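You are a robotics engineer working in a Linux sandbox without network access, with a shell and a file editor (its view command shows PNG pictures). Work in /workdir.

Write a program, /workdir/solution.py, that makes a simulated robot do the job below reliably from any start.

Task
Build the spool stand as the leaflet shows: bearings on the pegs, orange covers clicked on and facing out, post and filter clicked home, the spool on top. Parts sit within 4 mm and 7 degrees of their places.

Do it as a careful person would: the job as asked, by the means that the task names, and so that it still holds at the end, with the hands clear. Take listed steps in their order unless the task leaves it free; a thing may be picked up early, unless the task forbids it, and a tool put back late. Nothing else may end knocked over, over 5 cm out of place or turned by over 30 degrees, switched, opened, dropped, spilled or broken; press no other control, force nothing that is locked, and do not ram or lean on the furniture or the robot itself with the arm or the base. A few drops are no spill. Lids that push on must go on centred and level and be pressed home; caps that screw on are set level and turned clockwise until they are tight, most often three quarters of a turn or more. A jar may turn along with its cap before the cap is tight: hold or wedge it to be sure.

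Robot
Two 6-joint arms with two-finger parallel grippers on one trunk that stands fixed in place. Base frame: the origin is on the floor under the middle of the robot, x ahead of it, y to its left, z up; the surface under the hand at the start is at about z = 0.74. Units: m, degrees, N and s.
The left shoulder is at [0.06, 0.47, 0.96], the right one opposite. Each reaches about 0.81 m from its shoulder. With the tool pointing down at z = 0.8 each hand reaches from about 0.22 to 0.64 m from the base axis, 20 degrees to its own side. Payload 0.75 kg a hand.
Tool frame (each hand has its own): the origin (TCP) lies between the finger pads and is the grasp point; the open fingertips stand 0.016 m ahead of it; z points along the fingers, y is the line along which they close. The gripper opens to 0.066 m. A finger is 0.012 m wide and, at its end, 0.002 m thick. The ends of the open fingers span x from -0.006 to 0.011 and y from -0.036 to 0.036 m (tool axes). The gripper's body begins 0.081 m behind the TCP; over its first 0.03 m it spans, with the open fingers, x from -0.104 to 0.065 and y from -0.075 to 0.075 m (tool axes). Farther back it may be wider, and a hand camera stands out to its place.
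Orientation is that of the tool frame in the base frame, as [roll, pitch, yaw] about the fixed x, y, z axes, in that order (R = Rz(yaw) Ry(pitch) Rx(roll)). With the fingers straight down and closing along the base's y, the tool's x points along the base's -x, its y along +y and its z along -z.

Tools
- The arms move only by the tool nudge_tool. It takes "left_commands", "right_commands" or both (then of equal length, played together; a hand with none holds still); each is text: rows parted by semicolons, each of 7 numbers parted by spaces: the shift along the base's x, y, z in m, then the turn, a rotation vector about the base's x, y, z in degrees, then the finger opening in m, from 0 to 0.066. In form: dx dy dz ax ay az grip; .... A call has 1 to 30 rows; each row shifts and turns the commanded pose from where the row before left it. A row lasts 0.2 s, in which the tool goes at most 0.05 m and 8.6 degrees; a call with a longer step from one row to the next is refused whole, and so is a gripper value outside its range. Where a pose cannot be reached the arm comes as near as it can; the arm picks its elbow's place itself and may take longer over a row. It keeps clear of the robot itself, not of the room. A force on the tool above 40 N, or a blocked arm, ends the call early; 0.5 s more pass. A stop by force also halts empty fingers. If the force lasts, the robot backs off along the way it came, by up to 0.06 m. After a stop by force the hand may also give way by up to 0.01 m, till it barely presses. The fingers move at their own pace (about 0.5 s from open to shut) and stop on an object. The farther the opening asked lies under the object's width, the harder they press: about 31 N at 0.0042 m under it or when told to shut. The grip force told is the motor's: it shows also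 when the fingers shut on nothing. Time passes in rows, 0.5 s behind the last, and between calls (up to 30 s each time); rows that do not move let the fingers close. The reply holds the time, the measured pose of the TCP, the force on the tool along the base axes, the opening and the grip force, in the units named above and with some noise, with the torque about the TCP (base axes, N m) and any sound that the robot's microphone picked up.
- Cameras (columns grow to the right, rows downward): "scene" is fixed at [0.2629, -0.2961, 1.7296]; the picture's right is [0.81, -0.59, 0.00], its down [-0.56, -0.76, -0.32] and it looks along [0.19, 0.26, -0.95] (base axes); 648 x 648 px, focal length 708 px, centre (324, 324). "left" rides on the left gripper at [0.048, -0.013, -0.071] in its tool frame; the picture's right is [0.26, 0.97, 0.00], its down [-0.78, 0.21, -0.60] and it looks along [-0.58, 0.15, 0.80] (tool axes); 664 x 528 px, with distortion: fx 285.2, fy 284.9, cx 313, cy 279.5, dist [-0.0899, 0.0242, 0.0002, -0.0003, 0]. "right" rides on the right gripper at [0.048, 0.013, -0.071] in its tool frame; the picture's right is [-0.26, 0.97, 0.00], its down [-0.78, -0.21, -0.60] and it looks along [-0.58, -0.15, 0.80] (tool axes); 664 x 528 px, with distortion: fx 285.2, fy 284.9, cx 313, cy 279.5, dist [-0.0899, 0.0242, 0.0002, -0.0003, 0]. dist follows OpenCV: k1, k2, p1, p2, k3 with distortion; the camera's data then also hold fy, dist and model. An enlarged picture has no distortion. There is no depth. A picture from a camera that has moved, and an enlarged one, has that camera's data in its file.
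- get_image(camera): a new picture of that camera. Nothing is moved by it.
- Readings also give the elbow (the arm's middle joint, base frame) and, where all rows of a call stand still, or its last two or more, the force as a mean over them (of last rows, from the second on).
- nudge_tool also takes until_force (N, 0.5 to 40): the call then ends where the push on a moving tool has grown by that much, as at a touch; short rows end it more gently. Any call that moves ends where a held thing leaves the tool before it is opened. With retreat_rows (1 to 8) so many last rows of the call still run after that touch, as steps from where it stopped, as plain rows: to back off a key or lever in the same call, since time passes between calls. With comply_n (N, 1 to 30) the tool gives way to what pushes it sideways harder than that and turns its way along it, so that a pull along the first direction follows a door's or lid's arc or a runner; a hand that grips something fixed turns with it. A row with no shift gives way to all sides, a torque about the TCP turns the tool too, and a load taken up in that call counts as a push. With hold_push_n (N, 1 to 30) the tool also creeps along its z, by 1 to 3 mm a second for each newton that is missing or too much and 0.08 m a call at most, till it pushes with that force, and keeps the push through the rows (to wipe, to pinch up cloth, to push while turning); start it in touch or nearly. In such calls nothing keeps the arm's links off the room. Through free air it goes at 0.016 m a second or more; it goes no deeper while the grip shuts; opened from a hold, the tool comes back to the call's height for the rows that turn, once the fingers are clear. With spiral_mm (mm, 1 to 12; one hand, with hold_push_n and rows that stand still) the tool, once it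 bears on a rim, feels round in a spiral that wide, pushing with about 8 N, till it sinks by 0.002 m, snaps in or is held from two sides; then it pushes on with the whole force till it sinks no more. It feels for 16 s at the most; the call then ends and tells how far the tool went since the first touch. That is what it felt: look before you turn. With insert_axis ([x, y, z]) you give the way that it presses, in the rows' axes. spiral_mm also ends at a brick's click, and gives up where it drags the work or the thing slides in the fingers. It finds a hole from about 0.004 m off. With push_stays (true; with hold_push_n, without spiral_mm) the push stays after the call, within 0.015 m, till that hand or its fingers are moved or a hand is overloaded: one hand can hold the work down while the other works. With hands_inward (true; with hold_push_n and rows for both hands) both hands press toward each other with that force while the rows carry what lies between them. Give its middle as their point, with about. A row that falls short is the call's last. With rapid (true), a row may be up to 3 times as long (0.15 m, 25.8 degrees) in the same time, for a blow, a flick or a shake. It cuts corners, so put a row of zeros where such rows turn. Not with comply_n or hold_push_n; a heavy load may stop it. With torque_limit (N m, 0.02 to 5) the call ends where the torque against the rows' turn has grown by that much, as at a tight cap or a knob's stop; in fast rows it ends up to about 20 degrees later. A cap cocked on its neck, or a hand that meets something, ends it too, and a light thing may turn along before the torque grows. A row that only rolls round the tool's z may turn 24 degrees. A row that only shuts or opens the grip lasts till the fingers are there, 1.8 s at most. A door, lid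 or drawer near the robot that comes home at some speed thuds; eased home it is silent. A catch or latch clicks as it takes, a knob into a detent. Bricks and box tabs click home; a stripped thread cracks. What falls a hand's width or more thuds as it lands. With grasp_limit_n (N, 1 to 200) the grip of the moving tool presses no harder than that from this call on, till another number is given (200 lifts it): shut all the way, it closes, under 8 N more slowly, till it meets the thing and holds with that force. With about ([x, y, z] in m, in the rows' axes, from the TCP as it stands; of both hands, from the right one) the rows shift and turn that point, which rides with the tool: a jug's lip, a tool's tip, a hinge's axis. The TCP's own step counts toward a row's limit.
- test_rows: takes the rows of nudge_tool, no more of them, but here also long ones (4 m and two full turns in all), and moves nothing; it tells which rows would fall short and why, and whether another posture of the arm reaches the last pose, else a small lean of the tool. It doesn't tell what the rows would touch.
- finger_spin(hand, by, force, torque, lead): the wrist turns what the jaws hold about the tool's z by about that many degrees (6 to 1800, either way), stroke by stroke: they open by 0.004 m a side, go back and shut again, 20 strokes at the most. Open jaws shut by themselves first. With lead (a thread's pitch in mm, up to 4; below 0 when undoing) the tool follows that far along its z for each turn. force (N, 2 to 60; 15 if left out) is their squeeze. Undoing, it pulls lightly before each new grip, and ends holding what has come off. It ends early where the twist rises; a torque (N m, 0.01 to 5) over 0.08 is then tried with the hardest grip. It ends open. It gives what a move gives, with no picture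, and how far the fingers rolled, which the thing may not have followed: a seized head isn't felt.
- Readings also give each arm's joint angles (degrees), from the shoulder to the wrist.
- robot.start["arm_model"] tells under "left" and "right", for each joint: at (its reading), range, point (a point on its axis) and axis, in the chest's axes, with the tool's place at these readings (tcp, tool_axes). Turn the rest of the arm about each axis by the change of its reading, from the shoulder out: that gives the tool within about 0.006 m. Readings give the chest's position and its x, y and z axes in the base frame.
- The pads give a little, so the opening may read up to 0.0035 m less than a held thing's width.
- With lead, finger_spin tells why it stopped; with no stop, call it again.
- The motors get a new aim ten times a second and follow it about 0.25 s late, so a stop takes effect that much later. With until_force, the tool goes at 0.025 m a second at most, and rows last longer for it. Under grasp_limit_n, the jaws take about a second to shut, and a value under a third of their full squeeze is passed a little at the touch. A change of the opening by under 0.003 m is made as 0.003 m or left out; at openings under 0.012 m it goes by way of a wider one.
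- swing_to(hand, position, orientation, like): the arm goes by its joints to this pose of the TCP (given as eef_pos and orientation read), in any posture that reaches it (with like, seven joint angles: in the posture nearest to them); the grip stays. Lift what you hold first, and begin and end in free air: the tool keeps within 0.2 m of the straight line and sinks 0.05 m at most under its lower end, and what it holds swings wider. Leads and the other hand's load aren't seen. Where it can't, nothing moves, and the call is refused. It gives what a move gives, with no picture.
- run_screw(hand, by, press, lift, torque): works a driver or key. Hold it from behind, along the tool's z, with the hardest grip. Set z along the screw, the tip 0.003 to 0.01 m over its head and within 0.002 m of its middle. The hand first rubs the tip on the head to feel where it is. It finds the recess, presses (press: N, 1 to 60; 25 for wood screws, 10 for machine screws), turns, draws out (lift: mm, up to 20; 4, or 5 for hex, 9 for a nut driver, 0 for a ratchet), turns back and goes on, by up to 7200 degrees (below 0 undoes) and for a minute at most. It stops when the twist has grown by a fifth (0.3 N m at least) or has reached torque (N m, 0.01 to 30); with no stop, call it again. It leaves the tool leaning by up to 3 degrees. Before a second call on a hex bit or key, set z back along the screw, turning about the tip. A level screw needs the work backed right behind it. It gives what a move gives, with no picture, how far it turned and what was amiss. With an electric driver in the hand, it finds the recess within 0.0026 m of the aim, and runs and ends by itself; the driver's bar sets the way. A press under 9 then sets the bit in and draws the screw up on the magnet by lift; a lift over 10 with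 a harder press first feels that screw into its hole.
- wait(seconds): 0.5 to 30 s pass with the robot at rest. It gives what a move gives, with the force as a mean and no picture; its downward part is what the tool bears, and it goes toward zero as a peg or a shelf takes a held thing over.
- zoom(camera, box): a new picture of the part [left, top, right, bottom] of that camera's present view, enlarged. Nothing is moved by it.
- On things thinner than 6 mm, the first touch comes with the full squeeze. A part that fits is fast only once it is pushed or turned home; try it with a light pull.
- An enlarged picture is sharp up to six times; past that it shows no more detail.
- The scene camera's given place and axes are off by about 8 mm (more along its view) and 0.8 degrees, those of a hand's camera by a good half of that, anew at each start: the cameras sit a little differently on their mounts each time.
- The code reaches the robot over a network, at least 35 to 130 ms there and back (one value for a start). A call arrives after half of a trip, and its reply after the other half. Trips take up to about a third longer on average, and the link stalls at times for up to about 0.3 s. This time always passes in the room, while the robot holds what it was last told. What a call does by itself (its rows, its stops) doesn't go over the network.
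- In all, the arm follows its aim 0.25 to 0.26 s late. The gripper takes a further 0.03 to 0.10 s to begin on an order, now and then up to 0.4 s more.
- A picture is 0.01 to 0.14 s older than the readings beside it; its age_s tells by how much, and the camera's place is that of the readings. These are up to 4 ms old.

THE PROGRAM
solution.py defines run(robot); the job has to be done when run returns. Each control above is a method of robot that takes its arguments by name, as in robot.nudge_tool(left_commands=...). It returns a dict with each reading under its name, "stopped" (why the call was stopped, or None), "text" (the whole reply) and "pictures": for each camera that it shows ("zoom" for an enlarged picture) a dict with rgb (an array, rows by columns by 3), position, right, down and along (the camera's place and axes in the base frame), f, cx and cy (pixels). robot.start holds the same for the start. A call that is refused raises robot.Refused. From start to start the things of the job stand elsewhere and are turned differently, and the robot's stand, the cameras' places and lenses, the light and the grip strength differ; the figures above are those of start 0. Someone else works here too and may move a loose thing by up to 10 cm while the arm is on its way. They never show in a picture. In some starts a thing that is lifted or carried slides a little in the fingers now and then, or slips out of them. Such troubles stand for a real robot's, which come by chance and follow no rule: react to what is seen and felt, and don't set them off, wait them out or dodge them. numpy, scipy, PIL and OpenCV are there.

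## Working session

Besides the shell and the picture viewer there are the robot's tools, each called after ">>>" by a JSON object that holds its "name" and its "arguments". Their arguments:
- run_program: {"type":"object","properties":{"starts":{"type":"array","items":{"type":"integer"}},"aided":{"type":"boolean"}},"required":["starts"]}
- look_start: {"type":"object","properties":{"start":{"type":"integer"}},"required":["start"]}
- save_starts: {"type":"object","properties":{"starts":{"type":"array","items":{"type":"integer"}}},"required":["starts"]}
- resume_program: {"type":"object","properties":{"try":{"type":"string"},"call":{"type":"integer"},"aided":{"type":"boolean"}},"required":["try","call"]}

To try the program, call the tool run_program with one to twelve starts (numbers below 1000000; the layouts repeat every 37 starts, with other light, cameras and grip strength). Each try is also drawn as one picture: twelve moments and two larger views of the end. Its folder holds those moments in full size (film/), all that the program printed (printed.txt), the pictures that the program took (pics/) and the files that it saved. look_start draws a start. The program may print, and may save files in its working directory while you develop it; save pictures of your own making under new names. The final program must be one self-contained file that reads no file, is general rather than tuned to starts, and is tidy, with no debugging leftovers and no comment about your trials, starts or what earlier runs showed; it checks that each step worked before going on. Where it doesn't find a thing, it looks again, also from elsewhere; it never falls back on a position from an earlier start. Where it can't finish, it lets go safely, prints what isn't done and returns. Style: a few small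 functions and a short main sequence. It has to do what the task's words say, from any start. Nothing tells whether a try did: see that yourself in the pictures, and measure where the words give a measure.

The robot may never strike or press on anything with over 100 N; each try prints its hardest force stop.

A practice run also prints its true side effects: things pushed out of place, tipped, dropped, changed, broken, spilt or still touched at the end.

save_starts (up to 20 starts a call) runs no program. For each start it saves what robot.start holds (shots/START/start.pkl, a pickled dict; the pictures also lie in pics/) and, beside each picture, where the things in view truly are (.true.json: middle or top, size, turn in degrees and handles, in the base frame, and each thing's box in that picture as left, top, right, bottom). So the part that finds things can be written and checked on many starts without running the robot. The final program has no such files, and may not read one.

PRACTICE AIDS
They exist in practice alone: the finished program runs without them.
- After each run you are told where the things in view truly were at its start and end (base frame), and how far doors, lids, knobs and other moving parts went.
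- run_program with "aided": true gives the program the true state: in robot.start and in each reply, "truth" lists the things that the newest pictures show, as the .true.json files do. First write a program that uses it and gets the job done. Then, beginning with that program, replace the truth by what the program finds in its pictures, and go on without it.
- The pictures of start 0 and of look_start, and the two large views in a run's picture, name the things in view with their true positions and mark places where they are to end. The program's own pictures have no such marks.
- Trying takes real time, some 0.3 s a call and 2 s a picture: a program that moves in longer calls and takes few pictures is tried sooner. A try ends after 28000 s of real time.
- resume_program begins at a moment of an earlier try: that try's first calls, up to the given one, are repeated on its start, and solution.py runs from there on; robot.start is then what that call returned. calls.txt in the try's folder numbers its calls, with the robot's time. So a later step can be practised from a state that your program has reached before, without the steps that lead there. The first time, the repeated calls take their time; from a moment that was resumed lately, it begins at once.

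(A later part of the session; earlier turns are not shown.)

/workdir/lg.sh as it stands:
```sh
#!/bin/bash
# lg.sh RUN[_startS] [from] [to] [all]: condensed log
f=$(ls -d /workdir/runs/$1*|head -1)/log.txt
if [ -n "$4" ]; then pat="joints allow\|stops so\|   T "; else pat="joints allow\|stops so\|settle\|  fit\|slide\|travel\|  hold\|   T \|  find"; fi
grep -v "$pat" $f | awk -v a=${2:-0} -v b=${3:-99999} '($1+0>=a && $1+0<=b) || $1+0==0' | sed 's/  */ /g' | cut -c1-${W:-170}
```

```bash
cd /workdir && cat src/i_cell.py src/k_main.py
```

```text
# -------------------------------------------------------------------- cell

STOCK = {BASE: 1, SPOOL: 1, LEAFLET: 1, RACK: 1, FRAME: 2, COVER: 2, FILTER: 1, BEARING: 4, POST: 1}
CARRIERS = {SPOOL: CHOCK, HELD_POST: HOLDER}
POSTS = [(330, 130, 1020), (420, 110, 980, 30), (400, 320, 1060, 30), (310, 340, 1000)]
FAR_POSTS = [(280, 200, 960, -10), (380, 0, 1000, 10), (520, 220, 1000, 20), (450, 520, 1020, 20)]
SLIPS = [[0, 0, shift, 0, swing, 0] for shift, swing in [(0, 0), (0, -8), (0, 8), (0, -16), (0, 16), (-4, 0), (4, 0)]]


def looking_down(side, x, y, z, pitch=3):
    return pose([x, -side * y, z]) @ turn(-pitch * Y) @ facing(-Z, Y)


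def around(body, margin):
    return apply(body.pose, box(*zip(body.shape.low - margin, body.shape.high + margin)))


class Cell:
    """The robot and what it knows of the things on the table."""

    def __init__(self, robot):
        self.robot = robot
        self.arms = [Arm(self, 'left', -1), Arm(self, 'right', 1)]
        self.things, self.fixed, self.snaps = [], [STAND], 0
        self.base = Seat(BASE, None, SAME)
        self.seats = leaflet_steps(self.base)

    def arm(self, side):
        return self.arms[side > 0]

    def obstacles(self, *apart_from):
        return [body for body in self.things + self.fixed if body not in apart_from]

    def stand(self):
        """The base and all that is on it."""
        return [seat.part for seat in [self.base, *self.seats] if seat.part]

    def park(self, arm):
        spot = looking_down(arm.side, 290, 400, 1040)
        if norm(gap(arm.pose, spot)) > 15:
            arm.opening = arm.opening if arm.held else 66
            arm.travel(spot)

    def look_round(self, arm, posts):
        """Views of the table from one hand; the first ones also show its camera's tint and true place."""
        shots = []
        for post in posts:
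            arm.travel(looking_down(arm.side, *post))
            shots.append((arm.picture(), arm.reading))
        if arm.table_colour is None:
            arm.learn_camera([picture for picture, _ in shots])
        self.park(arm)
        return [arm.view(picture, reading) for picture, reading in shots]

    def survey(self, farther=False):
        """Look over the whole table and bring the list of things up to date."""
        for arm in self.arms:
            self.park(arm)
        views = [view for arm in self.arms for view in self.look_round(arm, POSTS + FAR_POSTS * farther)]
        calibrate(self.arms, views, 0.1 if self.things else 1)
        if self.base.part:
            self.follow_stand(views)
        if any(arm.held for arm in self.arms):
            return
        for body in self.loose(*STOCK):
            if body.shape is not LEAFLET and confirm(views, body, self.obstacles(body)) < body.shape.sure:
                self.things.remove(body)
        for usual, kind in itertools.product((True, False), STOCK):
            if self.missing(kind) and (usual or kind.pinches):
                self.search(views, kind, usual)
        self.base.part = self.base.part or next(iter(self.loose(BASE)), None)
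        if self.fixed == [STAND] and self.loose(COVER) and self.loose(FRAME):
            leftmost = max(body.middle[1] for body in self.things if body.shape is not LEAFLET)
            self.fixed.append(Body(NEIGHBOUR, pose((leftmost + 110) * Y)))

    def follow_stand(self, views):
        """Find the base again, and see whether the last part put on it is still there."""
        base, *parts = self.stand()
        before = base.pose
        if confirm(views, base, self.obstacles(base)) < BASE.sure:
            base.pose = next((body.pose for share, body in find(views, BASE, BASE.rests, self.fixed) if share > BASE.sure), before)
        shift_all(parts, base.pose @ inv(before))

    def missing(self, kind):
        return STOCK[kind] - sum(body.shape is kind for body in self.things)

    def search(self, views, kind, usual):
        """Note things of a kind that lie in the usual way, or else in any way on the table or on the base."""
        count, kind = self.missing(kind), HELD_POST if usual and kind is POST else kind
        rests = kind.rests[:1] if usual else [pose(height * Z) @ rest for rest in kind.rests for height in (0, 15)]
        for share, body in find(views, kind, rests, [body for body in self.obstacles() if body.shape is not CARRIERS.get(kind)])[:count]:
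            if share > kind.sure:
                self.note(body, usual)

    def note(self, body, usual):
        if usual and body.shape in CARRIERS:
            carrier = CARRIERS[body.shape]
            at = body.pose if carrier is HOLDER else facing(Z, body.pose[:3, 2], [*body.pose[:2, 3], TABLE])
            self.things = [thing for thing in self.things if thing.shape is not carrier] + [Body(carrier, at)]
        self.things.append(Body(POST, body.pose @ pose(5.5 * Z)) if body.shape is HELD_POST else body)

    def loose(self, *kinds):
        taken = self.stand() + [arm.held for arm in self.arms]
        return [body for body in self.things if body.shape in kinds and body not in taken]

    def observe(self, eyes, groups, points, reach):
        """Look at some points with one or both hands, and correct the groups, the hands and what they hold."""
        views = [arm.look(points) for arm in eyes]
        tips = [Body(view.fingers, arm.pose) for arm, view in zip(eyes, views)]
        loads = [arm.held for arm in eyes if arm.held]
        bodies = [*dict.fromkeys(body for group in groups for body in group.members), *loads]
        palms = {arm: Body(PALM, arm.pose) for arm in self.arms}
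        others = [*self.obstacles(*bodies), *tips, *palms.values()]
        for arm, view, tip in zip(eyes, views, tips):
            if arm.held:
                arm.held.pose = arm.pose @ inv(arm.grasp.squared())
                groups = [*groups, Group([arm.held], arm.pose @ PADS, [2, 0.3, 2, 0.7, 6, 0.7])]
                best_fit(view, arm.held, groups[-1], SLIPS, 4, others)
        for arm, view, tip in zip(eyes, views, tips):
            own = [body for body in (view, tip, palms[arm], arm.held) if body]
            groups = [*groups, Group(own, arm.pose, arm.doubt * np.array([5, 5, 5, 2, 2, 2]))]
            for width in (reach, 8) if reach > 16 else [reach]:
                groups[-1].shift(-align(view, [body for body in bodies if body not in own], width, bodies + others)[1])
        edges = fit(views, bodies + tips * (reach < 5), groups, min(reach, 5), others)
        for arm, tip in zip(eyes, tips):
            arm.correct(tip.pose)
        return edges


# -------------------------------------------------------------------- main

def mount(cell, seat):
    """Do what is left to do for one seat."""
    if not seat.part:
        arm = fetch(cell, seat)
        place(arm, seat)
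        check_seated(arm, seat)
    if seat.kind is BEARING:
        squeeze_bearing(cell, seat)
    if seat.kind is COVER:
        squeeze_cover(cell, seat)
    if seat.kind is not FRAME:
        seat.part.pose = seat.goal()
    seat.done = True


def free_hands(cell, keep):
    """Take the hands clear after a trouble; a part stays in a hand only if it is to be kept and sits well."""
    for arm in sorted(cell.arms, key=lambda arm: bool(arm.held)):
        with contextlib.suppress(Trouble):
            arm.grip(arm.opening)
        if not arm.held or arm.width < 3 or arm.other.held:
            withdraw(arm, arm.width + 12 if arm.opening == 0 else arm.opening)
            continue
        arm.grasp.width = arm.width + 1
        arm.slide(pose(40 * Z) @ arm.pose)
        with contextlib.suppress(Trouble):
            if keep:
                check_hold(arm)
                continue
        set_down(arm)


def persist(cell, step, *subjects, tries=8):
    """Try a step till it works, with a fresh look over the table after each failure."""
    for attempt in range(tries):
        try:
            if attempt:
                free_hands(cell, keep=attempt % 3)
                cell.survey(farther=any(map(cell.missing, STOCK)))
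            step(cell, *subjects)
            return True
        except (Trouble, cell.robot.Refused) as trouble:
            print(f'Trying again: {trouble}.')
    return False


def take_stock(cell):
    if not cell.things:
        cell.survey()
    for kind in filter(cell.missing, STOCK):
        raise Trouble(f'a {kind.name} is not in sight')


def run(robot):
    cell = Cell(robot)
    persist(cell, take_stock, tries=3)
    if cell.base.part:
        all(persist(cell, mount, seat) for seat in cell.seats if not seat.done)
    with contextlib.suppress(Trouble, robot.Refused):
        if any(arm.held for arm in cell.arms):
            free_hands(cell, keep=False)
    for arm in cell.arms:
        with contextlib.suppress(Trouble, robot.Refused):
            cell.park(arm)
    left = [seat.kind.name for seat in cell.seats if not seat.done]
    print(f'Not done: {", ".join(left)}.' if left else 'The spool stand is built.')
```

```bash
cd /workdir && cat src/j_skills.py; cat dev/dbg2.py dev/m6.py
```

```text
# ------------------------------------------------------------------ skills

def check_hold(arm):
    """Look how the part really sits in the fingers."""
    if support(arm.cell.observe([arm], [], around(arm.held, 8), 2), arm.held) < 0.35:
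        raise Trouble(f'the {arm.held.shape.name} sits askew in the {arm.name} hand')


def withdraw(arm, opening):
    """Open the fingers and take them straight back."""
    arm.held = None
    arm.grip(min(66, opening))
    arm.slide(backed(arm.pose, 45))


def sight_part(arm, part, reach):
    """Look at a part that is in the other hand or lies loose; gives the share of it that this hand's view bears out."""
    cell = arm.cell
    if part is arm.other.held:
        edges = cell.observe([arm, arm.other], [], around(part, reach + 15), reach)
    else:
        both = [part] + [holder for holder in cell.loose(HOLDER) if norm(holder.pose[:3, 3] - part.pose[:3, 3]) < 15]
        points = np.vstack([around(body, reach + 3) for body in both])
        edges = cell.observe([arm], [Group(both, pose(part.middle), [6, 6, 0.5, 0.5, 0.5, 6])], points, reach)
    return support([e for e in edges if e.view.arm is arm], part)


def approach(arm, part, grasp):
    """Bring the open fingers to a part by sight."""
    arm.opening = grasp.opening
    arm.travel(backed(grasp.on(part), 50))
    for distance, reach in ((22, 18), (0, 5), (0, 2)):
        if sight_part(arm, part, reach) < 0.35:
            raise Trouble(f'the {part.shape.name} is not where it was')
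        goal = backed(grasp.on(part), distance)
        if norm(gap(arm.pose, goal)[:3]) > 4:
            arm.slide(goal)
        if norm(gap(arm.pose, goal)[:3]) > 9:
            raise Trouble(f'the {arm.name} hand is held up on its way to the {part.shape.name}')
        arm.settle(goal, 1.2, 3)


def take(arm, part, grasp):
    approach(arm, part, grasp)
    arm.grip(0)
    if grasp.twist and arm.width > grasp.width + 2:
        arm.held, arm.grasp = part, Grasp(inv(part.pose) @ arm.pose, arm.width + 1)
    if abs(arm.width + 1 - grasp.width) > 3:
        raise Trouble(f'the grip on the {part.shape.name} missed')
    arm.held, arm.grasp = part, Grasp(grasp.tool, grasp.width)


def pick(arm, part, grasp):
    arm.cell.park(arm.other)
    take(arm, part, grasp)
    arm.slide(pose(20 * Z) @ arm.pose)
    arm.slide(pose(35 * Z) @ arm.pose)
    check_hold(arm)


def hand_over(giver, grasp):
    cell, taker, part = giver.cell, giver.other, giver.held
    cell.park(taker)
    giver.travel(meeting(part.shape, giver.side, giver.grasp, grasp, cell.obstacles(part))[1] @ giver.grasp.tool)
    take(taker, part, grasp)
    withdraw(giver, giver.grasp.opening)
    cell.park(giver)
    check_hold(taker)


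def set_down(arm):
    """Put the held part on a free spot of the table, as nearly at rest as the grasp allows."""
    part, own, options = arm.held, inv(arm.grasp.tool), []
    for pitch, yaw in itertools.product(range(-60, 61, 15), range(-90, 91, 45)):
        T = turn(yaw * Z) @ turn(pitch * Y) @ facing(-Z, Y)
        foot, lowest = bottom([Body(part.shape, T @ own)]), bottom([Body(part.shape, T @ own), *hand(T, 66)])
        tilt = min(angle((T @ own @ twin)[2, :3], rest[2, :3]) + 5 * k
                   for k, rest in enumerate(part.shape.rests) for twin in part.shape.twins)
        for x, y in itertools.product(range(300, 520, 30), range(-420, 300, 30)):
            spot = pose([x, y, TABLE + 2 - lowest]) @ T
            options.append((posture(arm.side, spot) + (tilt + foot - lowest) / 10 + np.hypot(x - 380, y) / 200, spot))
    spot = choose(cheapest(options, lambda T: crowding(clearance(
        [Body(part.shape, T @ own), *hand(T, 66)], arm.cell.obstacles(part), 80) / 10), 1), f'set the {part.shape.name} down')
    arm.cell.park(arm.other)
    arm.travel(pose(45 * Z) @ spot)
    arm.slide(spot)
    withdraw(arm, arm.grasp.opening)


def drag(cell, part):
    """Drag a part that can't be gripped where it lies to a freer place that is easier to reach."""
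    side, T, way = choose(drags(part, cell.obstacles(part)), f'pick up a {part.shape.name}')
    arm, touch = cell.arm(side), Grasp(inv(part.pose) @ T, 0)
    touch.opening = 0
    cell.park(arm.other)
    approach(arm, part, touch)
    start = arm.pose
    for step in (-12 * Z, way - 12 * Z, way + 40 * Z):
        arm.slide(pose(step) @ start, 0)
    raise Trouble(f'the {part.shape.name} had to be dragged within reach first')


def fetch(cell, seat):
    """Get a part into a hand, in a grasp that suits its seat; gives that hand. Parts that have fallen onto the base come first."""
    if not any(arm.held for arm in cell.arms):
        holds = {part: {side: picks(side, part, cell.obstacles(part)) for side in (1, -1)} for part in cell.loose(seat.kind)}
        easiest = [(own[0][0] + 2 * clearance([part], [cell.base.part], 9), (part, side, own[0][1]))
                   for part in holds for side, own in holds[part].items() if own]
        if holds and not easiest:
            drag(cell, next(iter(holds)))
        part, *plain = choose(sorted(easiest, key=lambda o: o[0]), f'pick up a {seat.kind.name}')
        side, grasp, *_ = route(holds[part], seat, cell.obstacles(part))[1] or plain
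        pick(cell.arm(side), part, grasp)
    for _ in range(5):
        arm = next(arm for arm in cell.arms if arm.held)
        way = route({arm.side: [(0, arm.grasp)]}, seat, cell.obstacles(arm.held))[1]
        if way is None:
            break
        if way[2] is None:
            return arm
        hand_over(arm, way[2])
    set_down(next(arm for arm in cell.arms if arm.held))
    raise Trouble(f'the {seat.kind.name} has to be taken in another way')


def watch(arm, seat):
    """Take the free hand's camera to where it sees a seat well, and from another side than the working hand's."""
    cell, worker = arm.cell, arm.other
    ready = Body(seat.kind, seat.goal(seat.depth + 2))
    tool = ready.pose @ worker.grasp.tool
    working = [body for T in (tool, backed(tool, 60), seat.goal() @ worker.grasp.tool) for body in hand(T, worker.width)]
    middle, others = seat.goal(seat.depth / 2)[:3, 3], cell.obstacles(worker.held, seat.on.part)
    own_ray = unit(middle - (tool @ worker.mount)[:3, 3])
    options = []
    for heading, slope, distance in itertools.product(range(0, 360, 15), (15, 27, 40), (210, 280, 360, 450)):
        ray = (turn(heading * Z) @ turn(slope * Y))[:3, 0]
        T = facing(ray, -Z, middle - distance * ray) @ turn(15 * arm.side * Z) @ inv(arm.mount)
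        options.append((strain(arm.side, T) + 3 * (ray @ own_ray) ** 2 + distance / 200, T))

    def extra_cost(T):
        return 8 * hidden(ready, (T @ arm.mount)[:3, 3], others + working[:2]) + crowding(room(hand(T, 66), others + working, 50) - 35)
    arm.opening = 66
    arm.travel(choose(cheapest(options, extra_cost, 1), f'watch the {seat.kind.name}'))


def loose_stand(cell, spread=4):
    """The ways in which the stand and the parts on it may have moved."""
    groups = [Group(cell.stand(), cell.base.part.pose, [spread, spread, 0, 0, 0, spread / 2])]
    for seat in cell.seats:
        if seat.part and (seat.kind is FRAME or not seat.done):
            groups.append(Group([seat.part, *(s.part for s in cell.seats if s.on is seat and s.part)], seat.part.pose, seat.play))
            if seat.done:
                groups[-1].total = off = gap(SAME, inv(seat.goal()) @ seat.part.pose)
                groups[-1].move(np.clip(off / seat.play, -2.5, 2.5) * seat.play - off)
    return groups


def sight_stand(arm, spread, points, reach):
    """Look with one hand at where the stand is."""
    cell = arm.cell
    if support(cell.observe([arm], loose_stand(cell, spread), points, reach), cell.base.part) < 0.3:
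        raise Trouble('the base is not where it was')


def offer(arm, seat):
    """Bring the held part close in front of its seat, with the other hand watching."""
    cell, part = arm.cell, arm.held
    twins = [(0, arm.grasp.twin(twin)) for twin in part.shape.twins]
    arm.grasp = choose(placings(arm.side, twins, seat, cell.obstacles(part), 1), f'offer the {part.shape.name}')
    part.pose = arm.pose @ inv(arm.grasp.tool)
    cell.park(arm.other)
    arm.travel(pose(45 * Z) @ seat.goal(seat.depth + 8) @ arm.grasp.tool)
    sight_stand(arm, 8, None, 20)
    watch(arm.other, seat)
    arm.slide(seat.goal(seat.depth + 6) @ arm.grasp.tool)
    sight_stand(arm.other, 0.5, around(cell.base.part, 30), 36)


def gauge(arm, seat, part, reach):
    """Look with both hands at how a part stands to its seat; gives how far it is out and aside."""
    points = np.r_[around(part, reach + 4), around(Body(seat.kind, seat.goal()), reach + 12)]
    if support(arm.cell.observe([arm, arm.other], loose_stand(arm.cell), points, reach), part) < 0.3:
        raise Trouble(f'the {seat.kind.name} is not where it should be')
    return seat.miss(part)


def aim_at(arm, seat, out, tolerance, tries):
    lever = max(0.4, np.radians(seat.kind.radius))
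    way = seat.on.part.pose[:3, 2]
    weights = np.diag([1, 1, 1, lever, lever, lever])
    weights[:3, :3] -= 0.5 * np.outer(way, way)
    lifted = max(0, seat.on.miss(seat.on.part)[0] - 0.7) if seat.on.kind is FRAME else 0
    arm.settle(pose(-lifted * Z) @ seat.goal(out), tolerance, tries, inv(arm.grasp.tool), weights, 0.4 if max(out, seat.miss(arm.held)[0]) > seat.depth + 0.4 else 0.1)


def start_in(arm, seat):
    """Line the held part up with its seat and feed it in by small steps, till the cameras show that it stays in."""
    inside, depths = 0, []
    for step in range(30):
        out, aside = gauge(arm, seat, arm.held, 3 if step else 4)
        inside, depths = inside + 1 if out < seat.bite and aside < 1.6 else 0, [*depths, out]
        if inside > 1 and out < depths[-2] + 0.15:
            return
        if out > seat.depth + 4.5 or aside > 3:
            arm.slide(seat.goal(seat.depth + 3) @ arm.grasp.tool)
            aim_at(arm, seat, seat.depth + 3, 1, 4)
        elif aside > (1.0 if out > seat.depth + 2 else 1.6):
            aim_at(arm, seat, seat.depth + 0.5, 0.7, 6)
        elif not inside and step > 1 and np.ptp(depths[-3:]) < 0.5:
            aim_at(arm, seat, out + 1.5, 0.6, 5)
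        else:
            aim_at(arm, seat, max(-2, out - max(2.5, seat.depth - out)), 0.8, 2)
    raise Trouble(f'the {seat.kind.name} does not go in')


def press(arm, seat):
    """Push the held part straight down, harder and harder, till it snaps in."""
    for _ in range(3):
        arm.slide(seat.goal(2) @ arm.grasp.tool, 0)
        gauge(arm, seat, arm.held, 3)
        for force in range(4, 40, 4):
            arm.bear_down(seat.goal() @ arm.grasp.tool, inv(arm.grasp.tool), force)
            if arm.cell.snaps:
                return arm.slide(arm.pose, 0)
            if norm(arm.force) > 33:
                break
    raise Trouble(f'the {seat.kind.name} does not snap in')


def place(arm, seat):
    """Put the held part into its seat and let go of it, still pushing lightly so that it doesn't come loose."""
    part = arm.held
    offer(arm, seat)
    arm.cell.snaps = 0
    try:
        start_in(arm, seat)
        if seat.kind in (POST, FILTER):
            press(arm, seat)
    except Trouble:
        arm.slide(seat.goal(seat.depth + 8) @ arm.grasp.tool)
        raise
    seat.part = part
    withdraw(arm, arm.grasp.width + (13 if seat.kind is COVER else 8))


def check_seated(arm, seat):
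    """Make sure that a part that was let go is in its seat; if not, it counts as loose again."""
    try:
        out, aside = gauge(arm, seat, seat.part, 4)
        if out > seat.stop + 3 or aside > 3:
            raise Trouble(f'the {seat.kind.name} has not stayed in its seat')
    except Trouble:
        seat.part = None
        raise


def pinches(cell, seat, x, places):
    """Pinch a frame together with the part on its peg at x, at each (aside, deep) in turn; gives the widths.

    The stand is too light to push against, so the force has to stay between the fingers.
    """
    frame, part = seat.on.part, seat.part
    options = [(posture(arm.side, frame.pose @ tips @ inv(PADS)), (arm, tips))
               for arm in cell.arms for swing in range(-60, 61, 15) for sign in (1, -1)
               for tips in [pose(x * X) @ turn(swing * Z) @ facing(-Y, sign * Z)]]
    arm, tips = choose(cheapest(options, lambda o: access(
        o[0].side, frame.pose @ o[1] @ inv(PADS), 40, cell.obstacles(*cell.stand())), 1), f'pinch the {seat.kind.name}')
    cell.park(arm.other)
    thick = apply(inv(frame.pose) @ part.pose, part.shape.corners)[:, 2].max()
    arm.opening = thick + 12

    def tool(aside, deep):
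        return frame.pose @ pose((thick / 2 - 1) * Z) @ tips @ pose([aside - 3.6, 0, deep - 16])
    arm.travel(tool(0, -42))
    sight_stand(arm, 4, around(frame, 30), 12)
    arm.slide(tool(0, -18))
    for aside, deep in places:
        sight_stand(arm, 4, around(frame, 15), 4)
        arm.slide(tool(aside, -7))
        arm.slide(tool(aside, deep))
        arm.settle(tool(aside, deep), 1, 3)
        arm.grip(0)
        thick = arm.width + 1
        arm.grip(thick + 13)
        arm.slide(backed(arm.pose, 7 + deep))
        yield arm, thick


def squeeze_bearing(cell, seat):
    """Pinch a bearing flush with its peg's tip, then walk it home with pinches left and right of the peg."""
    for arm, thick in pinches(cell, seat, seat.at[0, 3], [(0, 4)] + [(10.5, 0), (-10.5, 0)] * 5):
        seat.part.pose = seat.goal(max(0, thick - 14.2))
        if thick < 14.8:
            break
    arm.slide(backed(arm.pose, 40))
    if thick < 11:
        seat.part = None
    if not 11 < thick < 16:
        raise Trouble('the bearing is not home on its peg')


def squeeze_cover(cell, seat):
    """Pinch a cover midway between its pegs till it snaps on."""
    cell.snaps = 0
    for arm, thick in pinches(cell, seat, 0, [(0, 4), (0, 2), (0, 7), (12, 4), (-12, 4)]):
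        if thick < 24.6 or cell.snaps:
            break
    arm.slide(backed(arm.pose, 40))
    if thick < 22:
        seat.part = None
    if not 22 < thick < 25.1:
        raise Trouble('the cover has not snapped on')

# ---- development harness
import pickle, io, time, base64, traceback, sys
cv2.setNumThreads(1); np.set_printoptions(suppress=True, precision=1, linewidth=220)
LOG = open('log.txt', 'w'); T0 = time.process_time(); NPIC = [0]; G = globals(); LAST = {}
def log(*a): print('%4d %5.0f' % (LAST.get('n', 0), time.process_time() - T0), *a, file=LOG, flush=True)
class Proxy:
    def __init__(s, r): s.r = r; s.start = r.start; s.Refused = r.Refused
    def __getattr__(s, k):
        def f(**kw):
            rep = getattr(s.r, k)(**kw); LAST['n'] = LAST.get('n', 0) + 1
            if k == 'zoom': LAST['zoom'] = LAST.get('zoom', 0) + 1
            if 'truth' in rep and k in ('zoom', 'get_image'): LAST['truth'] = rep['truth']
            if k not in ('zoom', 'get_image'):
                for l in rep['text'].split('\n'):
                    if 'joints allow' not in l and not l.startswith(('t:', 'stops so', 'left_', 'right_', 'chest', 'left joints', 'right joints', 'left joint', 'right joint')) and l.strip(): log('   >', l[:200])
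            return rep
        return f
def overlay(view, edges):
    im = np.ascontiguousarray((np.clip(view.rgb * .62, 0, 1) ** .7 * 255).astype(np.uint8))
    for e in edges:
        if e.view is not view or not e.count: continue
        world, off, w, _ = e.match(0.3)
        for u, k in zip(view.project(world)[0], w):
            cv2.circle(im, tuple(int(round(a * 16)) for a in np.clip(u, -999, 9999)), 14, (255, 0, 255) if k > .4 else (0, 0, 255), -1, cv2.LINE_AA, 4)
    return im
def show(edges, groups, what):
    NPIC[0] += 1; name = 'f%03d' % NPIC[0]; views = list(dict.fromkeys(e.view for e in edges))[:2]
    if views:
        ims = [overlay(v, edges) for v in views]; h = max(i.shape[0] for i in ims)
        cv2.imwrite(name + '.jpg', np.hstack([np.pad(i, ((0, h - len(i)), (0, 0), (0, 0))) for i in ims])[..., ::-1], [1, 88])
    log('  fit', name, what, ' '.join('%s %.2f' % (getattr(b.shape, 'name', 'fing')[:3], support(edges, b)) for b in dict.fromkeys(e.body for e in edges)),
        *['%s%s' % ('+'.join(getattr(m, 'arm', None) and m.arm.name[0].upper() or getattr(m.shape, 'name', 'f')[:3] for m in g.members[:1]), str(g.total).replace('  ', ' ')) for g in groups if abs(g.total).max() > .8])
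_fit = fit
def fit(views, bodies, groups, reach, others=()):
    edges = _fit(views, bodies, groups, reach, others); caller = sys._getframe(1).f_code.co_name
    if caller in ('observe', 'learn_camera'): show(edges, groups, '')
    return edges
_observe = Cell.observe
def observe(cell, *a):
    if not LAST.get('replay'): dump((cell, a), 'obs_%03d_%d_%d.pkl' % (NPIC[0] + 1, LAST.get('zoom', 0), LAST['n']))
    r = _observe(cell, *a)
    if 'truth' in LAST: pickle.dump((LAST['truth'], [(e.side, e.reading, e.offsets, e.usual_offsets) for e in a[0]], cell.base.part.pose), open('true_%03d.pkl' % NPIC[0], 'wb'))
    return r
Cell.observe = observe
MOVES = open('moves.txt', 'w'); _send = Arm.send
def send(s, aims, *a, **k):
    before = s.reading; r = _send(s, aims, *a, **k)
    print(s.side, int(bool(s.held) and s.held.shape is SPOOL), *np.r_[before, s.aim, s.reading, s.force].round(3), file=MOVES, flush=True); return r
Arm.send = send
def wrap(owner, name, after=None):
    f = getattr(owner, name) if owner else G[name]
    def g(*a, **k):
        r = f(*a, **k)
        after(r, *a)
        return r
    setattr(owner, name, g) if owner else G.__setitem__(name, g)
wrap(Arm, 'travel', lambda r, s, goal: log(' travel', s.name, goal[:3, 3], 'miss', gap(goal, s.pose), 'q', s.q.round()))
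wrap(Arm, 'slide', lambda r, s, goal, *a: log(' slide', s.name, goal[:3, 3], 'miss', gap(goal, s.pose), 'F', s.force))
wrap(Arm, 'settle', lambda r, s, goal, tol, tries=8, spot=SAME, *a: log(' settle', s.name, r, 'miss', gap(goal, s.pose @ spot), 'F', s.force))
wrap(Arm, 'grip', lambda r, s, o: log(' grip', s.name, o, '%.1f' % s.width, 'F', s.force))
def gdesc(g): return 'None' if g is None else 'at %s z %s y %s w %.0f tw %s' % (g.tool[:3, 3], g.tool[:3, 2], g.tool[:3, 1], g.width, g.twist)
wrap(None, 'route', lambda r, h, seat, *a: log('route', seat.kind.name, '%.1f' % r[0], *([r[1][0], gdesc(r[1][1]), '=>', gdesc(r[1][2])] if r[1] else [])))
wrap(None, 'check_hold', lambda r, arm: log('  hold', arm.name, gdesc(arm.grasp)))
wrap(None, 'calibrate', lambda r, arms, v, d: log('offsets', *[a.offsets for a in arms]))
wrap(None, 'gauge', lambda r, arm, seat, part, reach: log('MISS', gap(seat.at, inv(seat.on.part.pose) @ part.pose), 'tilt %.0f %.0f' % (angle(part.pose[:3, 2], Z), angle(seat.on.part.pose[:3, 2], Z))))
def idx(seat): return CELL[0].seats.index(seat)
CELL = []
wrap(None, 'fetch', lambda r, cell, seat: save(cell, 'held%d' % idx(seat)))
wrap(None, 'start_in', lambda r, arm, seat: save(arm.cell, 'in%d' % idx(seat)))
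wrap(None, 'mount', lambda r, cell, seat: (log('DONE', idx(seat), seat.kind.name), save(cell, 'done%d' % idx(seat))))
def after_survey(r, cell, *a):
    log('SURVEY', *['%s%s' % (b.shape.name[:4], b.middle.round()) for b in cell.things if b not in cell.stand()[1:]]); save(cell, 'survey')
wrap(Cell, 'survey', after_survey)
wrap(None, 'find', lambda r, views, kind, rests, known: log('  find', kind.name, len(rests), *['%.2f%s' % (s, b.middle.round()) for s, b in r[:6]]))
wrap(None, 'set_down', lambda r, arm: log('SET DOWN', arm.name))
_calibrate = calibrate
def calibrate(arms, views, doubt):
    if not LAST.get('replay'): dump((arms[0].cell, [(v.arm.side, v.reading) for v in views]), 'sur_%d_%d.pkl' % (LAST['zoom'] - len(views), LAST['n']))
    return _calibrate(arms, views, doubt)
MAXT = [99]
def _init(s, m):
    Exception.__init__(s, m); log('TROUBLE', m, '<', sys._getframe(1).f_code.co_name, '<', sys._getframe(2).f_code.co_name); tru(); MAXT[0] -= 1
    if MAXT[0] == 0: save(CELL[0], 'stop'); snap(CELL[0], None); raise RuntimeError('dev stop')
Trouble.__init__ = _init
_Cell = Cell.__init__
def _cell(s, robot):
    if STATE: s.__dict__.update(load(robot).__dict__); [setattr(a, 'cell', s) for a in s.arms]
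    else: _Cell(s, robot)
    CELL.append(s)
Cell.__init__ = _cell
experiment = run
def tru(names=None):
    for t in LAST.get('truth', []):
        if names is None or any(n in t['name'] for n in names): log('   T', t['name'], np.array(t['centre']) * 1e3, t.get('yaw'), t.get('tilt'), t.get('foot_top_z'))
class Pk(pickle.Pickler):
    def persistent_id(s, o):
        if isinstance(o, Proxy): return 'ROBOT'
        if isinstance(o, (Shape, type)) or o is STAND: return next((k for k, v in G.items() if v is o), None)
def dump(what, name):
    b = io.BytesIO(); Pk(b).dump(what); open(name, 'wb').write(b.getvalue())
def save(cell, tag): dump(cell, 'state_%s_%d.pkl' % (tag, LAST['n']))
def undump(robot, data):
    class Up(pickle.Unpickler):
        def persistent_load(s, k): return robot if k == 'ROBOT' else G[k]
    return Up(io.BytesIO(data)).load()
def load(robot):
    cell = undump(robot, base64.b64decode(STATE)); LAST['n'] = STATE_N
    if isinstance(cell, tuple): cell = cell[0]
    cell.__dict__.setdefault('snaps', 0)
    for a in cell.arms:
        if not hasattr(a, 'doubt'): a.doubt, a.usual_offsets, a.aim = 1., a.offsets, a.aim - a.sag - sag(a.side, a.q)
    for a, b in zip(cell.seats, leaflet_steps(cell.base)): a.__dict__.update({k: v for k, v in b.__dict__.items() if k not in ('on', 'part', 'done')}, done=a.__dict__.get('done', bool(a.part)))
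    return cell
def run(robot):
    robot = Proxy(robot)
    try: experiment(robot)
    except Exception as e: log('dev stop' if 'dev stop' in str(e) else traceback.format_exc()); print(repr(e))
def snap(cell, points, names=None):
    ims = [overlay(a.look(points), []) for a in cell.arms]; tru(names); h = max(i.shape[0] for i in ims)
    NPIC[0] += 1; log('  snap f%03d' % NPIC[0])
    cv2.imwrite('f%03d.jpg' % NPIC[0], np.hstack([np.pad(i, ((0, h - len(i)), (0, 0), (0, 0))) for i in ims])[..., ::-1], [1, 88])
wrap(Arm, 'bear_down', lambda r, s, goal, spot, force: log(' bear', force, 'miss', gap(goal, s.pose), 'F', s.force))
MAXT[0] = 6
```

```bash
cd /workdir && W=220 ./lg.sh 040_start15 790 880 all | head -70; cat sh.py
```

```text
 790 312 slide right [ 506.6 -237.6 813. ] miss [-0.3 -0.6 1.3 -0. 0.2 -0.2] F [ 0.6 -0.3 -7.4]
 791 312 slide right [ 506.7 -238.9 854.3] miss [-0.5 -0.2 0. -0.1 0.1 -0.2] F [ 0. -0.1 -7.8]
 791 312 DONE 7 cover
 791 313 route post 1.9 1 at [ 0. 0.9 60.6] z [ 0. 0.3 -1. ] y [-1. 0. 0.] w 22 tw 0 => None
 792 313 travel right [ 280.6 -292.4 854.4] miss [ 3.3 -0.5 0.6 0.1 -0.2 0.2] q [ 47. -3. 139. -21. 37. 71.]
 793 313 fit f179 pos 0.80 hol 0.67 R[-0.5 0. -0.4 0.4 1.2 -0.1]
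 794 313 slide right [ 287.2 -293.4 827.3] miss [-1.6 -1.2 -2.3 -0.3 0.4 0. ] F [1. 1.9 5.8]
 796 313 settle right True miss [-0.4 0.8 0.1 -0.2 -0.4 -0.1] F [-0.1 1. 4. ]
 797 314 fit f180 pos 0.73 hol 0.56 pos[ 2. -0.6 -0.1 -0. 0.2 -0.1]
 798 314 slide right [ 295. -294.7 806. ] miss [-2.6 -0.9 -2.5 -0.2 0.2 -0.1] F [-4.3 -4.4 4. ]
 801 314 settle right True miss [ 0.3 0. -0.5 0.6 -0.3 -0. ] F [ 3.2 3.3 -7. ]
 802 314 fit f181 pos 0.28 hol 0.58 pos[ 1. -0.5 0. -0. 0.1 0.1]
 802 314 TROUBLE the post is not where it was < approach < take
 803 314 grip left 66 66.1 F [ 7.8 -2. 2.7]
 804 314 grip left 66 66.1 F [ 7.1 -1.1 3.5]
 805 314 slide left [ 286.4 401.4 1076.2] miss [-0.4 -1.3 0.4 0. 0. 0.4] F [ 2.3 0.9 -5.7]
 806 314 grip right 34 34.2 F [ 3. 3. -6.9]
 807 314 grip right 34 34.2 F [ 3.2 3.3 -7.1]
 808 314 slide right [ 283.4 -293.5 848.9] miss [ 1. -2.1 -0.4 -0. 0.4 -0.2] F [ 1.4 -0.5 -9.3]
 809 314 travel left [ 290. 400. 1040.] miss [ 1.7 -0. -2.9 0.3 0.7 0.1] q [ 18. -23. 118. -1. 84. 18.]
 810 314 travel right [ 290. -400. 1040.] miss [-0.1 2.8 0.2 -0.1 -0.1 -0.2] q [ 18. -24. 118. -1. 84. 19.]
 811 314 travel left [ 330. 130. 1020.] miss [-1.4 0.5 0. 0. -0.4 -0.2] q [53. 13. 81. -3. 84. 53.]
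 813 314 travel left [420. 110. 980.] miss [ 0.3 0.7 3.7 -0.3 -0.1 -0.1] q [ 54. 18. 85. -28. 60. 64.]
 815 314 travel left [ 400. 320. 1060.] miss [-0.1 -2.1 -0.4 -0.2 -0.3 -0.1] q [ 32. -14. 111. -18. 59. 38.]
 817 314 travel left [ 310. 340. 1000.] miss [2.1 1. 0.5 0.2 0. 0.1] q [ 28. -15. 117. -2. 75. 29.]
 819 314 travel left [ 290. 400. 1040.] miss [-1. -0.1 0.5 -0. 0.2 -0.1] q [ 18. -24. 118. -1. 84. 18.]
 820 315 travel right [ 330. -130. 1020.] miss [-4. -1.6 -2.7 -0.4 0.2 0.7] q [53. 13. 81. -2. 84. 52.]
 822 315 travel right [ 420. -110. 980.] miss [ 3.1 -0.5 2.5 0.8 -0.1 -0. ] q [ 54. 18. 85. -27. 60. 64.]
 824 315 travel right [ 400. -320. 1060.] miss [ 0.7 1.6 -0.4 -0.2 -0.2 -0.2] q [ 32. -14. 110. -19. 59. 39.]
 826 315 travel right [ 310. -340. 1000.] miss [-1.3 -0.3 2.2 0.1 0.1 0. ] q [ 28. -15. 118. -1. 75. 29.]
 828 315 travel right [ 290. -400. 1040.] miss [ 1.2 1.3 -0.4 -0. 0. 0.2] q [ 18. -24. 118. -1. 83. 18.]
 828 335 offsets [-0.9 -0.3 0.1 2. 0.5 4.4] [-0.6 -0.2 0.2 -0.8 1.8 -2.8]
 828 336 SURVEY base[ 526. -213. 758.] choc[ 450. -438. 750.] spoo[ 450. -439. 817.] leaf[ 844. -144. 873.] rack[564. 59. 746.] filt[ 358. -536. 751.] hold[ 295. -295. 749.] post[ 293. -294. 780.]
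 828 337 route post 1.9 1 at [ 0. 0.9 60.6] z [ 0. 0.3 -1. ] y [-1. 0. 0.] w 22 tw 0 => None
 829 337 travel right [ 281.3 -292.6 854.2] miss [-0.8 -3.9 -2.2 -0.4 0.2 -0.2] q [ 47. -3. 140. -21. 37. 71.]
 830 337 fit f182 pos 0.76 hol 0.65 R[-0. 0.1 0.7 0.8 -0.4 -0.2]
 831 337 slide right [ 288.1 -293.7 827.2] miss [ 0.1 0. -0.1 0.3 -0. -0.1] F [1. 2.1 5.7]
 831 337 settle right True miss [ 0.1 0. -0.1 0.3 -0. -0.1] F [1. 2.1 5.7]
 832 337 fit f183 pos 0.62 hol 0.65
 833 337 slide right [ 294.5 -294.2 805.8] miss [-1.3 0.4 0.4 0.1 -0.1 0.1] F [-5.6 -4.6 3. ]
 835 337 settle right True miss [-0. 0.5 -0.4 -0.1 -0.7 0. ] F [-1.3 -1.1 4.9]
 836 337 fit f184 pos 0.28 hol 0.61
 836 337 TROUBLE the post is not where it was < approach < take
 837 337 grip left 66 66.1 F [ 7.4 -3.2 1.5]
 838 337 grip left 66 66.1 F [ 8.3 -3.3 2.4]
 839 337 slide left [ 286.5 399.6 1085.3] miss [ 1.4 -0.2 -4.5 0.4 0.7 -0.2] F [-5.9 2.7 -7.1]
 840 337 grip right 34 33.9 F [-2. -1.4 5.6]
 841 337 grip right 34 33.9 F [-1.4 -1.5 4.8]
 842 337 slide right [ 282.6 -291.9 849.4] miss [0.1 2.6 1.4 0.2 0.2 0.5] F [-0.5 0.2 -9.9]
 843 337 travel left [ 290. 400. 1040.] miss [-2. 0.5 1.9 0.2 -0.4 -0.1] q [ 18. -25. 118. -1. 84. 18.]
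 844 337 travel right [ 290. -400. 1040.] miss [ 0. 2.5 -0.3 0.2 -0.1 -0. ] q [ 18. -24. 118. -1. 83. 18.]
 845 338 travel left [ 330. 130. 1020.] miss [-0.5 -0.1 -2.1 0.1 -0. 0. ] q [53. 14. 80. -2. 84. 53.]
 847 338 travel left [420. 110. 980.] miss [ 1.6 1. 1.4 -0.2 -0.4 0. ] q [ 54. 18. 85. -28. 60. 65.]
 849 338 travel left [ 400. 320. 1060.] miss [ 2.2 0.1 2. -0.4 0.1 -0.2] q [ 31. -14. 110. -17. 59. 37.]
 851 338 travel left [ 310. 340. 1000.] miss [-3.8 -0. -2.1 0.3 0.3 0.2] q [ 29. -15. 118. -2. 75. 30.]
 853 338 travel left [ 290. 400. 1040.] miss [ 0.1 -1.6 0.4 0.1 0.1 -0.2] q [ 18. -24. 118. -1. 84. 18.]
 854 338 travel right [ 330. -130. 1020.] miss [-1.7 -2.4 0.4 -0.6 0. 0.2] q [53. 13. 80. -3. 85. 53.]
 856 338 travel right [ 420. -110. 980.] miss [ 2.7 0.2 -1.7 0.5 -0.2 -0.1] q [ 54. 19. 85. -28. 60. 65.]
 858 338 travel right [ 400. -320. 1060.] miss [-0.7 -0.5 0.7 0.2 0.2 -0.1] q [ 32. -14. 110. -18. 59. 38.]
 860 338 travel right [ 310. -340. 1000.] miss [-0.1 -0.3 -1.8 -0. -0.3 0.2] q [ 29. -15. 118. -2. 74. 29.]
 862 338 travel right [ 290. -400. 1040.] miss [ 1.1 1.2 -0.1 0.1 -0. -0. ] q [ 18. -24. 118. -1. 83. 18.]
 862 349 offsets [-0.9 -0.3 0.1 2. 0.5 4.4] [-0.6 -0.3 0.2 -0.8 1.8 -2.9]
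 862 350 SURVEY base[ 526. -213. 758.] choc[ 450. -438. 750.] spoo[ 450. -439. 817.] leaf[ 844. -144. 873.] rack[564. 59. 746.] filt[ 358. -536. 751.] hold[ 295. -294. 749.] post[ 292. -294. 779.]
 862 350 route post 1.9 1 at [ 0. 0.9 60.6] z [ 0. 0.3 -1. ] y [-1. 0. 0.] w 22 tw 0 => None
 863 350 travel right [ 281.8 -293.1 854.1] miss [-1.3 -1.7 1.6 -0.5 0.6 0.2] q [ 46. -3. 139. -18. 38. 67.]
 864 350 fit f185 pos 0.70 hol 0.62
 865 351 slide right [ 289.2 -293.3 826.9] miss [ 0.9 1.3 -0.6 0.2 -0.5 0.1] F [-3.4 -3. 2.8]
 868 351 settle right False miss [ 0.1 0.3 2. -0. -0.6 -0. ] F [ 4.4 3.7 -7. ]
 869 351 fit f186 pos 0.46 hol 0.71
 870 351 slide right [ 294.1 -293.8 805.5] miss [-0.7 -1.7 -0.9 -0.5 0.3 0.1] F [-5.2 -5.1 3.9]
import sys,glob,cv2,numpy as np
d='v' if sys.argv[1]=='v' else sorted(glob.glob('runs/%s*'%sys.argv[1]))[0]; ims=[cv2.imread('%s/f%03d.jpg'%(d,int(k))) for k in sys.argv[3:]]; H=int(sys.argv[2])
ims=[cv2.resize(i,None,fx=H/len(i),fy=H/len(i),interpolation=cv2.INTER_AREA) for i in ims]
rows=[[]]
for i,k in zip(ims,sys.argv[3:]):
    cv2.putText(i,k,(4,16),0,.55,(0,255,255),2)
    if rows[-1] and sum(a.shape[1] for a in rows[-1])+i.shape[1]>1500: rows.append([])
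    rows[-1].append(i[:H] if len(i)>=H else np.pad(i,((0,H-len(i)),(0,0),(0,0))))
rows=[np.hstack(r) for r in rows]; W=max(r.shape[1] for r in rows)
cv2.imwrite('v/a.png',np.vstack([np.pad(r,((0,0),(0,W-r.shape[1]),(0,0))) for r in rows]))
```

```bash
cd /workdir && W=220 ./lg.sh 040_start6 805 870 all | head -70; cat v/replay.py
```

```text
 805 376 slide right [ 484.4 -253.1 853.4] miss [-0.8 -0.9 -0. -0.1 0. 0.1] F [ 2.4 0.3 -7. ]
 805 376 DONE 7 cover
 805 377 route post 1.0 1 at [-3.6 0. 60. ] z [ 0. 0. -1.] y [ 0. -1. 0.] w 16 tw 0 => None
 806 377 travel right [ 384.5 -452.1 855.3] miss [-0.6 1.3 -1.3 0. 0.1 0.2] q [ 3. 7. 123. 0. 49. -7.]
 807 377 fit f177 pos 0.33 hol 0.43 pos[-1.1 0.3 -0. -0. -0.1 0.2] R[-0.7 -0.4 -3.5 -0.5 1.1 0. ]
 807 377 TROUBLE the post is not where it was < approach < take
 808 377 grip left 66 65.9 F [ 7.7 -1.9 3.1]
 809 377 grip left 66 65.9 F [ 7.7 -2.9 2.9]
 810 377 slide left [ 289.2 401.8 1082.3] miss [-0.1 0.2 -1.1 -0.1 0. -0.1] F [-0.2 -0.5 -6.9]
 811 377 grip right 28 28.5 F [10.2 0.9 -2.9]
 812 377 grip right 28 28.5 F [ 9.9 0.5 -2. ]
 813 377 slide right [ 385.3 -451.2 902.5] miss [ 0. -0.9 0.2 0. -0.3 -0.4] F [ 0.6 0.7 -7.3]
 814 377 travel left [ 290. 400. 1040.] miss [ 1.4 -1.7 -2.6 0.2 1. -0. ] q [ 18. -23. 117. -1. 84. 18.]
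 815 377 travel right [ 290. -400. 1040.] miss [-0.6 -1.1 0.4 0.2 0.1 0.3] q [ 17. -24. 118. -1. 84. 17.]
 816 377 travel left [ 330. 130. 1020.] miss [-1.1 0. 0.7 0.1 -0.7 -0.4] q [53. 13. 80. -3. 84. 53.]
 818 377 travel left [420. 110. 980.] miss [ 0.5 1.1 2.1 -0.3 -0.1 0.1] q [ 54. 18. 85. -28. 60. 65.]
 820 378 travel left [ 400. 320. 1060.] miss [-0.4 -0.3 0.7 -0.4 -0.4 0.4] q [ 32. -14. 111. -18. 59. 39.]
 822 378 travel left [ 310. 340. 1000.] miss [-0.4 0.8 0.2 -0.2 0.3 -0.4] q [ 28. -15. 118. -1. 75. 28.]
 824 378 travel left [ 290. 400. 1040.] miss [-0.5 -0.9 -0.9 0. 0.2 -0.3] q [ 18. -24. 118. -1. 84. 18.]
 825 378 travel right [ 330. -130. 1020.] miss [ 1.1 1.8 -4.6 -0.1 0.4 0.2] q [53. 14. 80. -2. 84. 53.]
 827 378 travel right [ 420. -110. 980.] miss [-1.1 -1.6 5.4 0.2 -0.2 -0.4] q [ 54. 18. 85. -28. 61. 65.]
 829 378 travel right [ 400. -320. 1060.] miss [ 0. 0. 0.2 -0.2 -0.4 -0. ] q [ 32. -14. 111. -19. 59. 38.]
 831 378 travel right [ 310. -340. 1000.] miss [-0. -0.3 -0.9 0.2 0.1 0.1] q [ 28. -15. 118. -1. 74. 28.]
 833 378 travel right [ 290. -400. 1040.] miss [-1.3 0.7 1.1 -0. 0.2 -0.4] q [ 18. -24. 118. -1. 84. 18.]
 833 388 offsets [-1.3 -0. -0.3 1.6 -0.1 -2.2] [ 0.9 -0.1 -0.3 -2.8 -1.8 -2.8]
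 833 394 find post in its holder 1 0.45[ 382. -452. 777.]
 833 394 SURVEY base[ 518. -271. 759.] choc[ 521. -483. 750.] spoo[ 524. -482. 817.] leaf[ 790. -217. 872.] rack[547. -17. 746.] filt[ 294. -328. 750.] hold[ 382. -452. 749.] post[ 382. -452. 780.]
 833 395 route post 1.0 1 at [-3.6 0. 60. ] z [ 0. 0. -1.] y [ 0. -1. 0.] w 16 tw 0 => None
 834 395 travel right [ 385.4 -451.2 855.4] miss [ 0.1 0.4 -3.7 0. 0.5 -0.3] q [ 3. 8. 123. -0. 49. -7.]
 835 395 fit f178 pos 0.31 hol 0.46 R[-0.5 0.1 -2.8 -0.4 0.7 -0.1]
 835 395 TROUBLE the post is not where it was < approach < take
 836 395 grip left 66 65.9 F [ 6.5 -2.3 2.2]
 837 395 grip left 66 65.9 F [ 6.8 -2.2 1.5]
 838 395 slide left [ 287.1 400. 1084. ] miss [ 2.4 -0.2 -4.6 0.5 0.7 0.1] F [-4.6 2.5 -7.5]
 839 395 grip right 28 28.1 F [1.6 0.3 6.7]
 840 395 grip right 28 28.1 F [ 1.6 -0.4 5. ]
 841 395 slide right [ 386.9 -450.8 899.3] miss [ 0.8 -0.8 2.4 -0.1 -0.7 0.4] F [ 0.1 -0.1 -7.9]
 842 395 travel left [ 290. 400. 1040.] miss [-1. 2.7 3.8 -0.1 -0.9 0.1] q [ 17. -25. 118. -1. 84. 17.]
 843 395 travel right [ 290. -400. 1040.] miss [ 0.4 0.5 0.2 -0.1 -0.2 0.3] q [ 18. -24. 118. -1. 83. 18.]
 844 395 travel left [ 330. 130. 1020.] miss [ 0.9 -1.8 -0.5 0.3 0.1 -0.1] q [53. 14. 79. -2. 85. 53.]
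 846 395 travel left [420. 110. 980.] miss [-0.4 -0.3 0.4 -0.2 0.2 -0. ] q [ 54. 19. 85. -27. 60. 64.]
 848 395 travel left [ 400. 320. 1060.] miss [ 0.4 1. 1.4 -0.3 -0.3 0.3] q [ 32. -14. 110. -18. 59. 38.]
 850 395 travel left [ 310. 340. 1000.] miss [ 0.3 -0.2 0. 0.1 -0.1 -0.2] q [ 29. -15. 118. -2. 75. 29.]
 852 395 travel left [ 290. 400. 1040.] miss [ 0.7 0.1 -2.8 -0.1 -0.1 0. ] q [ 18. -24. 118. -1. 83. 18.]
 853 395 travel right [ 330. -130. 1020.] miss [ 0.5 1.3 -1.2 0. 0.1 0.3] q [53. 14. 80. -2. 85. 52.]
 855 395 travel right [ 420. -110. 980.] miss [ 0.9 -2.1 2.3 0.1 -0.2 -0.2] q [ 54. 18. 85. -28. 60. 65.]
 857 395 travel right [ 400. -320. 1060.] miss [-0.6 0.1 1.5 -0.1 0. -0.2] q [ 32. -14. 110. -18. 59. 38.]
 859 395 travel right [ 310. -340. 1000.] miss [-0.9 -0.9 -1.3 0.2 -0.1 -0.1] q [ 28. -15. 118. -1. 74. 29.]
 861 395 travel right [ 290. -400. 1040.] miss [ 0.9 2.4 -1.2 0.2 -0.2 -0. ] q [ 18. -24. 118. -1. 83. 18.]
 861 406 offsets [-1.3 -0. -0.3 1.4 -0.1 -2.1] [ 0.9 -0.1 -0.3 -2.8 -1.9 -2.8]
 861 407 find filter 1 0.29[ 295. -328. 751.] 0.12[ 284. -305. 751.]
 861 413 find post in its holder 1 0.32[ 377. -420. 777.] 0.31[ 383. -451. 777.]
 861 415 find filter 6 0.32[ 294. -325. 753.] 0.25[ 292. -323. 767.] 0.18[ 290. -287. 772.] 0.16[ 288. -293. 757.] 0.14[ 287. -311. 752.]
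 861 434 find post 4 0.27[ 382. -441. 766.] 0.27[814. 7. 763.] 0.26[802. 9. 766.] 0.16[ 562. -727. 748.] 0.16[ 387. -460. 763.] 0.15[ 552. -709. 763.]
 861 434 SURVEY base[ 520. -271. 759.] choc[ 521. -483. 750.] spoo[ 525. -482. 817.] leaf[ 790. -217. 872.] rack[549. -16. 746.] hold[ 381. -452. 749.]
 861 434 TROUBLE there is no way to pick up a post < choose < fetch
 862 434 grip left 66 65.9 F [ 7.7 -3.8 2.2]
 863 434 grip left 66 65.9 F [ 7.3 -3.7 2.9]
 864 434 slide left [ 288.2 400.7 1082. ] miss [-1.6 -0.2 -0.4 0.2 0.5 -0.2] F [ 1.5 0.7 -5.9]
 865 434 grip right 66 65.9 F [ 1.8 0.2 -4.7]
 866 434 grip right 66 65.9 F [ 2.1 1.6 -5.1]
 867 434 slide right [ 288.5 -397.6 1084. ] miss [-0.9 -1.1 -1.3 -0.1 0.1 -0. ] F [ 1.3 0. -5.5]
 868 434 travel left [ 290. 400. 1040.] miss [ 1.7 -0.6 -3.2 0.3 1. 0.4] q [ 18. -23. 118. -1. 84. 18.]
 869 434 travel right [ 290. -400. 1040.] miss [ 2.4 -1.6 -2.7 -0.4 1. -0. ] q [ 17. -23. 117. -1. 84. 17.]
 870 434 travel left [ 330. 130. 1020.] miss [-3. 2.8 1.9 0.3 -0.7 -0.4] q [53. 13. 81. -3. 84. 53.]
import sys,os,glob,json
os.chdir('/workdir/v'); d=sorted(glob.glob('/workdir/runs/%s*'%sys.argv[1]))[0]
for f in sorted(glob.glob('/workdir/src/*.py'))+['/workdir/dev/dbg2.py']: exec(open(f).read())
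LOG=sys.stdout; LAST['replay']=1
import re
LAST['n']=0; m=re.search(r'STATE_N=(\d+)',open(d+'/solution.py').read()); OFF=int(bool(m) and open(d+'/calls.txt').read().split('\n')[int(m[1])-1].endswith('zoom'))
class Fake:
    def __init__(s,k): s.k=k+OFF; s.files=sorted(glob.glob(d+'/pics/*_zoom.json'),key=lambda f:int(os.path.basename(f).split('_')[0]))
    def zoom(s,**kw):
        f=s.files[s.k]; s.k+=1; p=json.load(open(f)); p['rgb']=cv2.imread(f[:-4]+'png')[...,::-1]; return {'pictures':{'zoom':p}}
def state(n):
    f=glob.glob(d+'/obs_%03d_*'%n)[0]; NPIC[0]=n-1
    return undump(Fake(int(os.path.basename(f).split('_')[2])),open(f,'rb').read())
if __name__=='__main__':
  for n in map(int,sys.argv[2:]):
    cell,a=state(n); cell.observe(*a)
    for arm in cell.arms:
        if arm.held:
            log('hold',gdesc(arm.grasp)); seat=next(s for s in cell.seats if not s.part); log('MISS',gap(seat.at, inv(seat.on.part.pose) @ arm.held.pose))
```

```bash
cd /workdir && python3 sh.py 040_start15 480 179 180 181 && cp v/a.png v/b.png && python3 sh.py 040_start6 600 177 178
```

```text
(no output)
```

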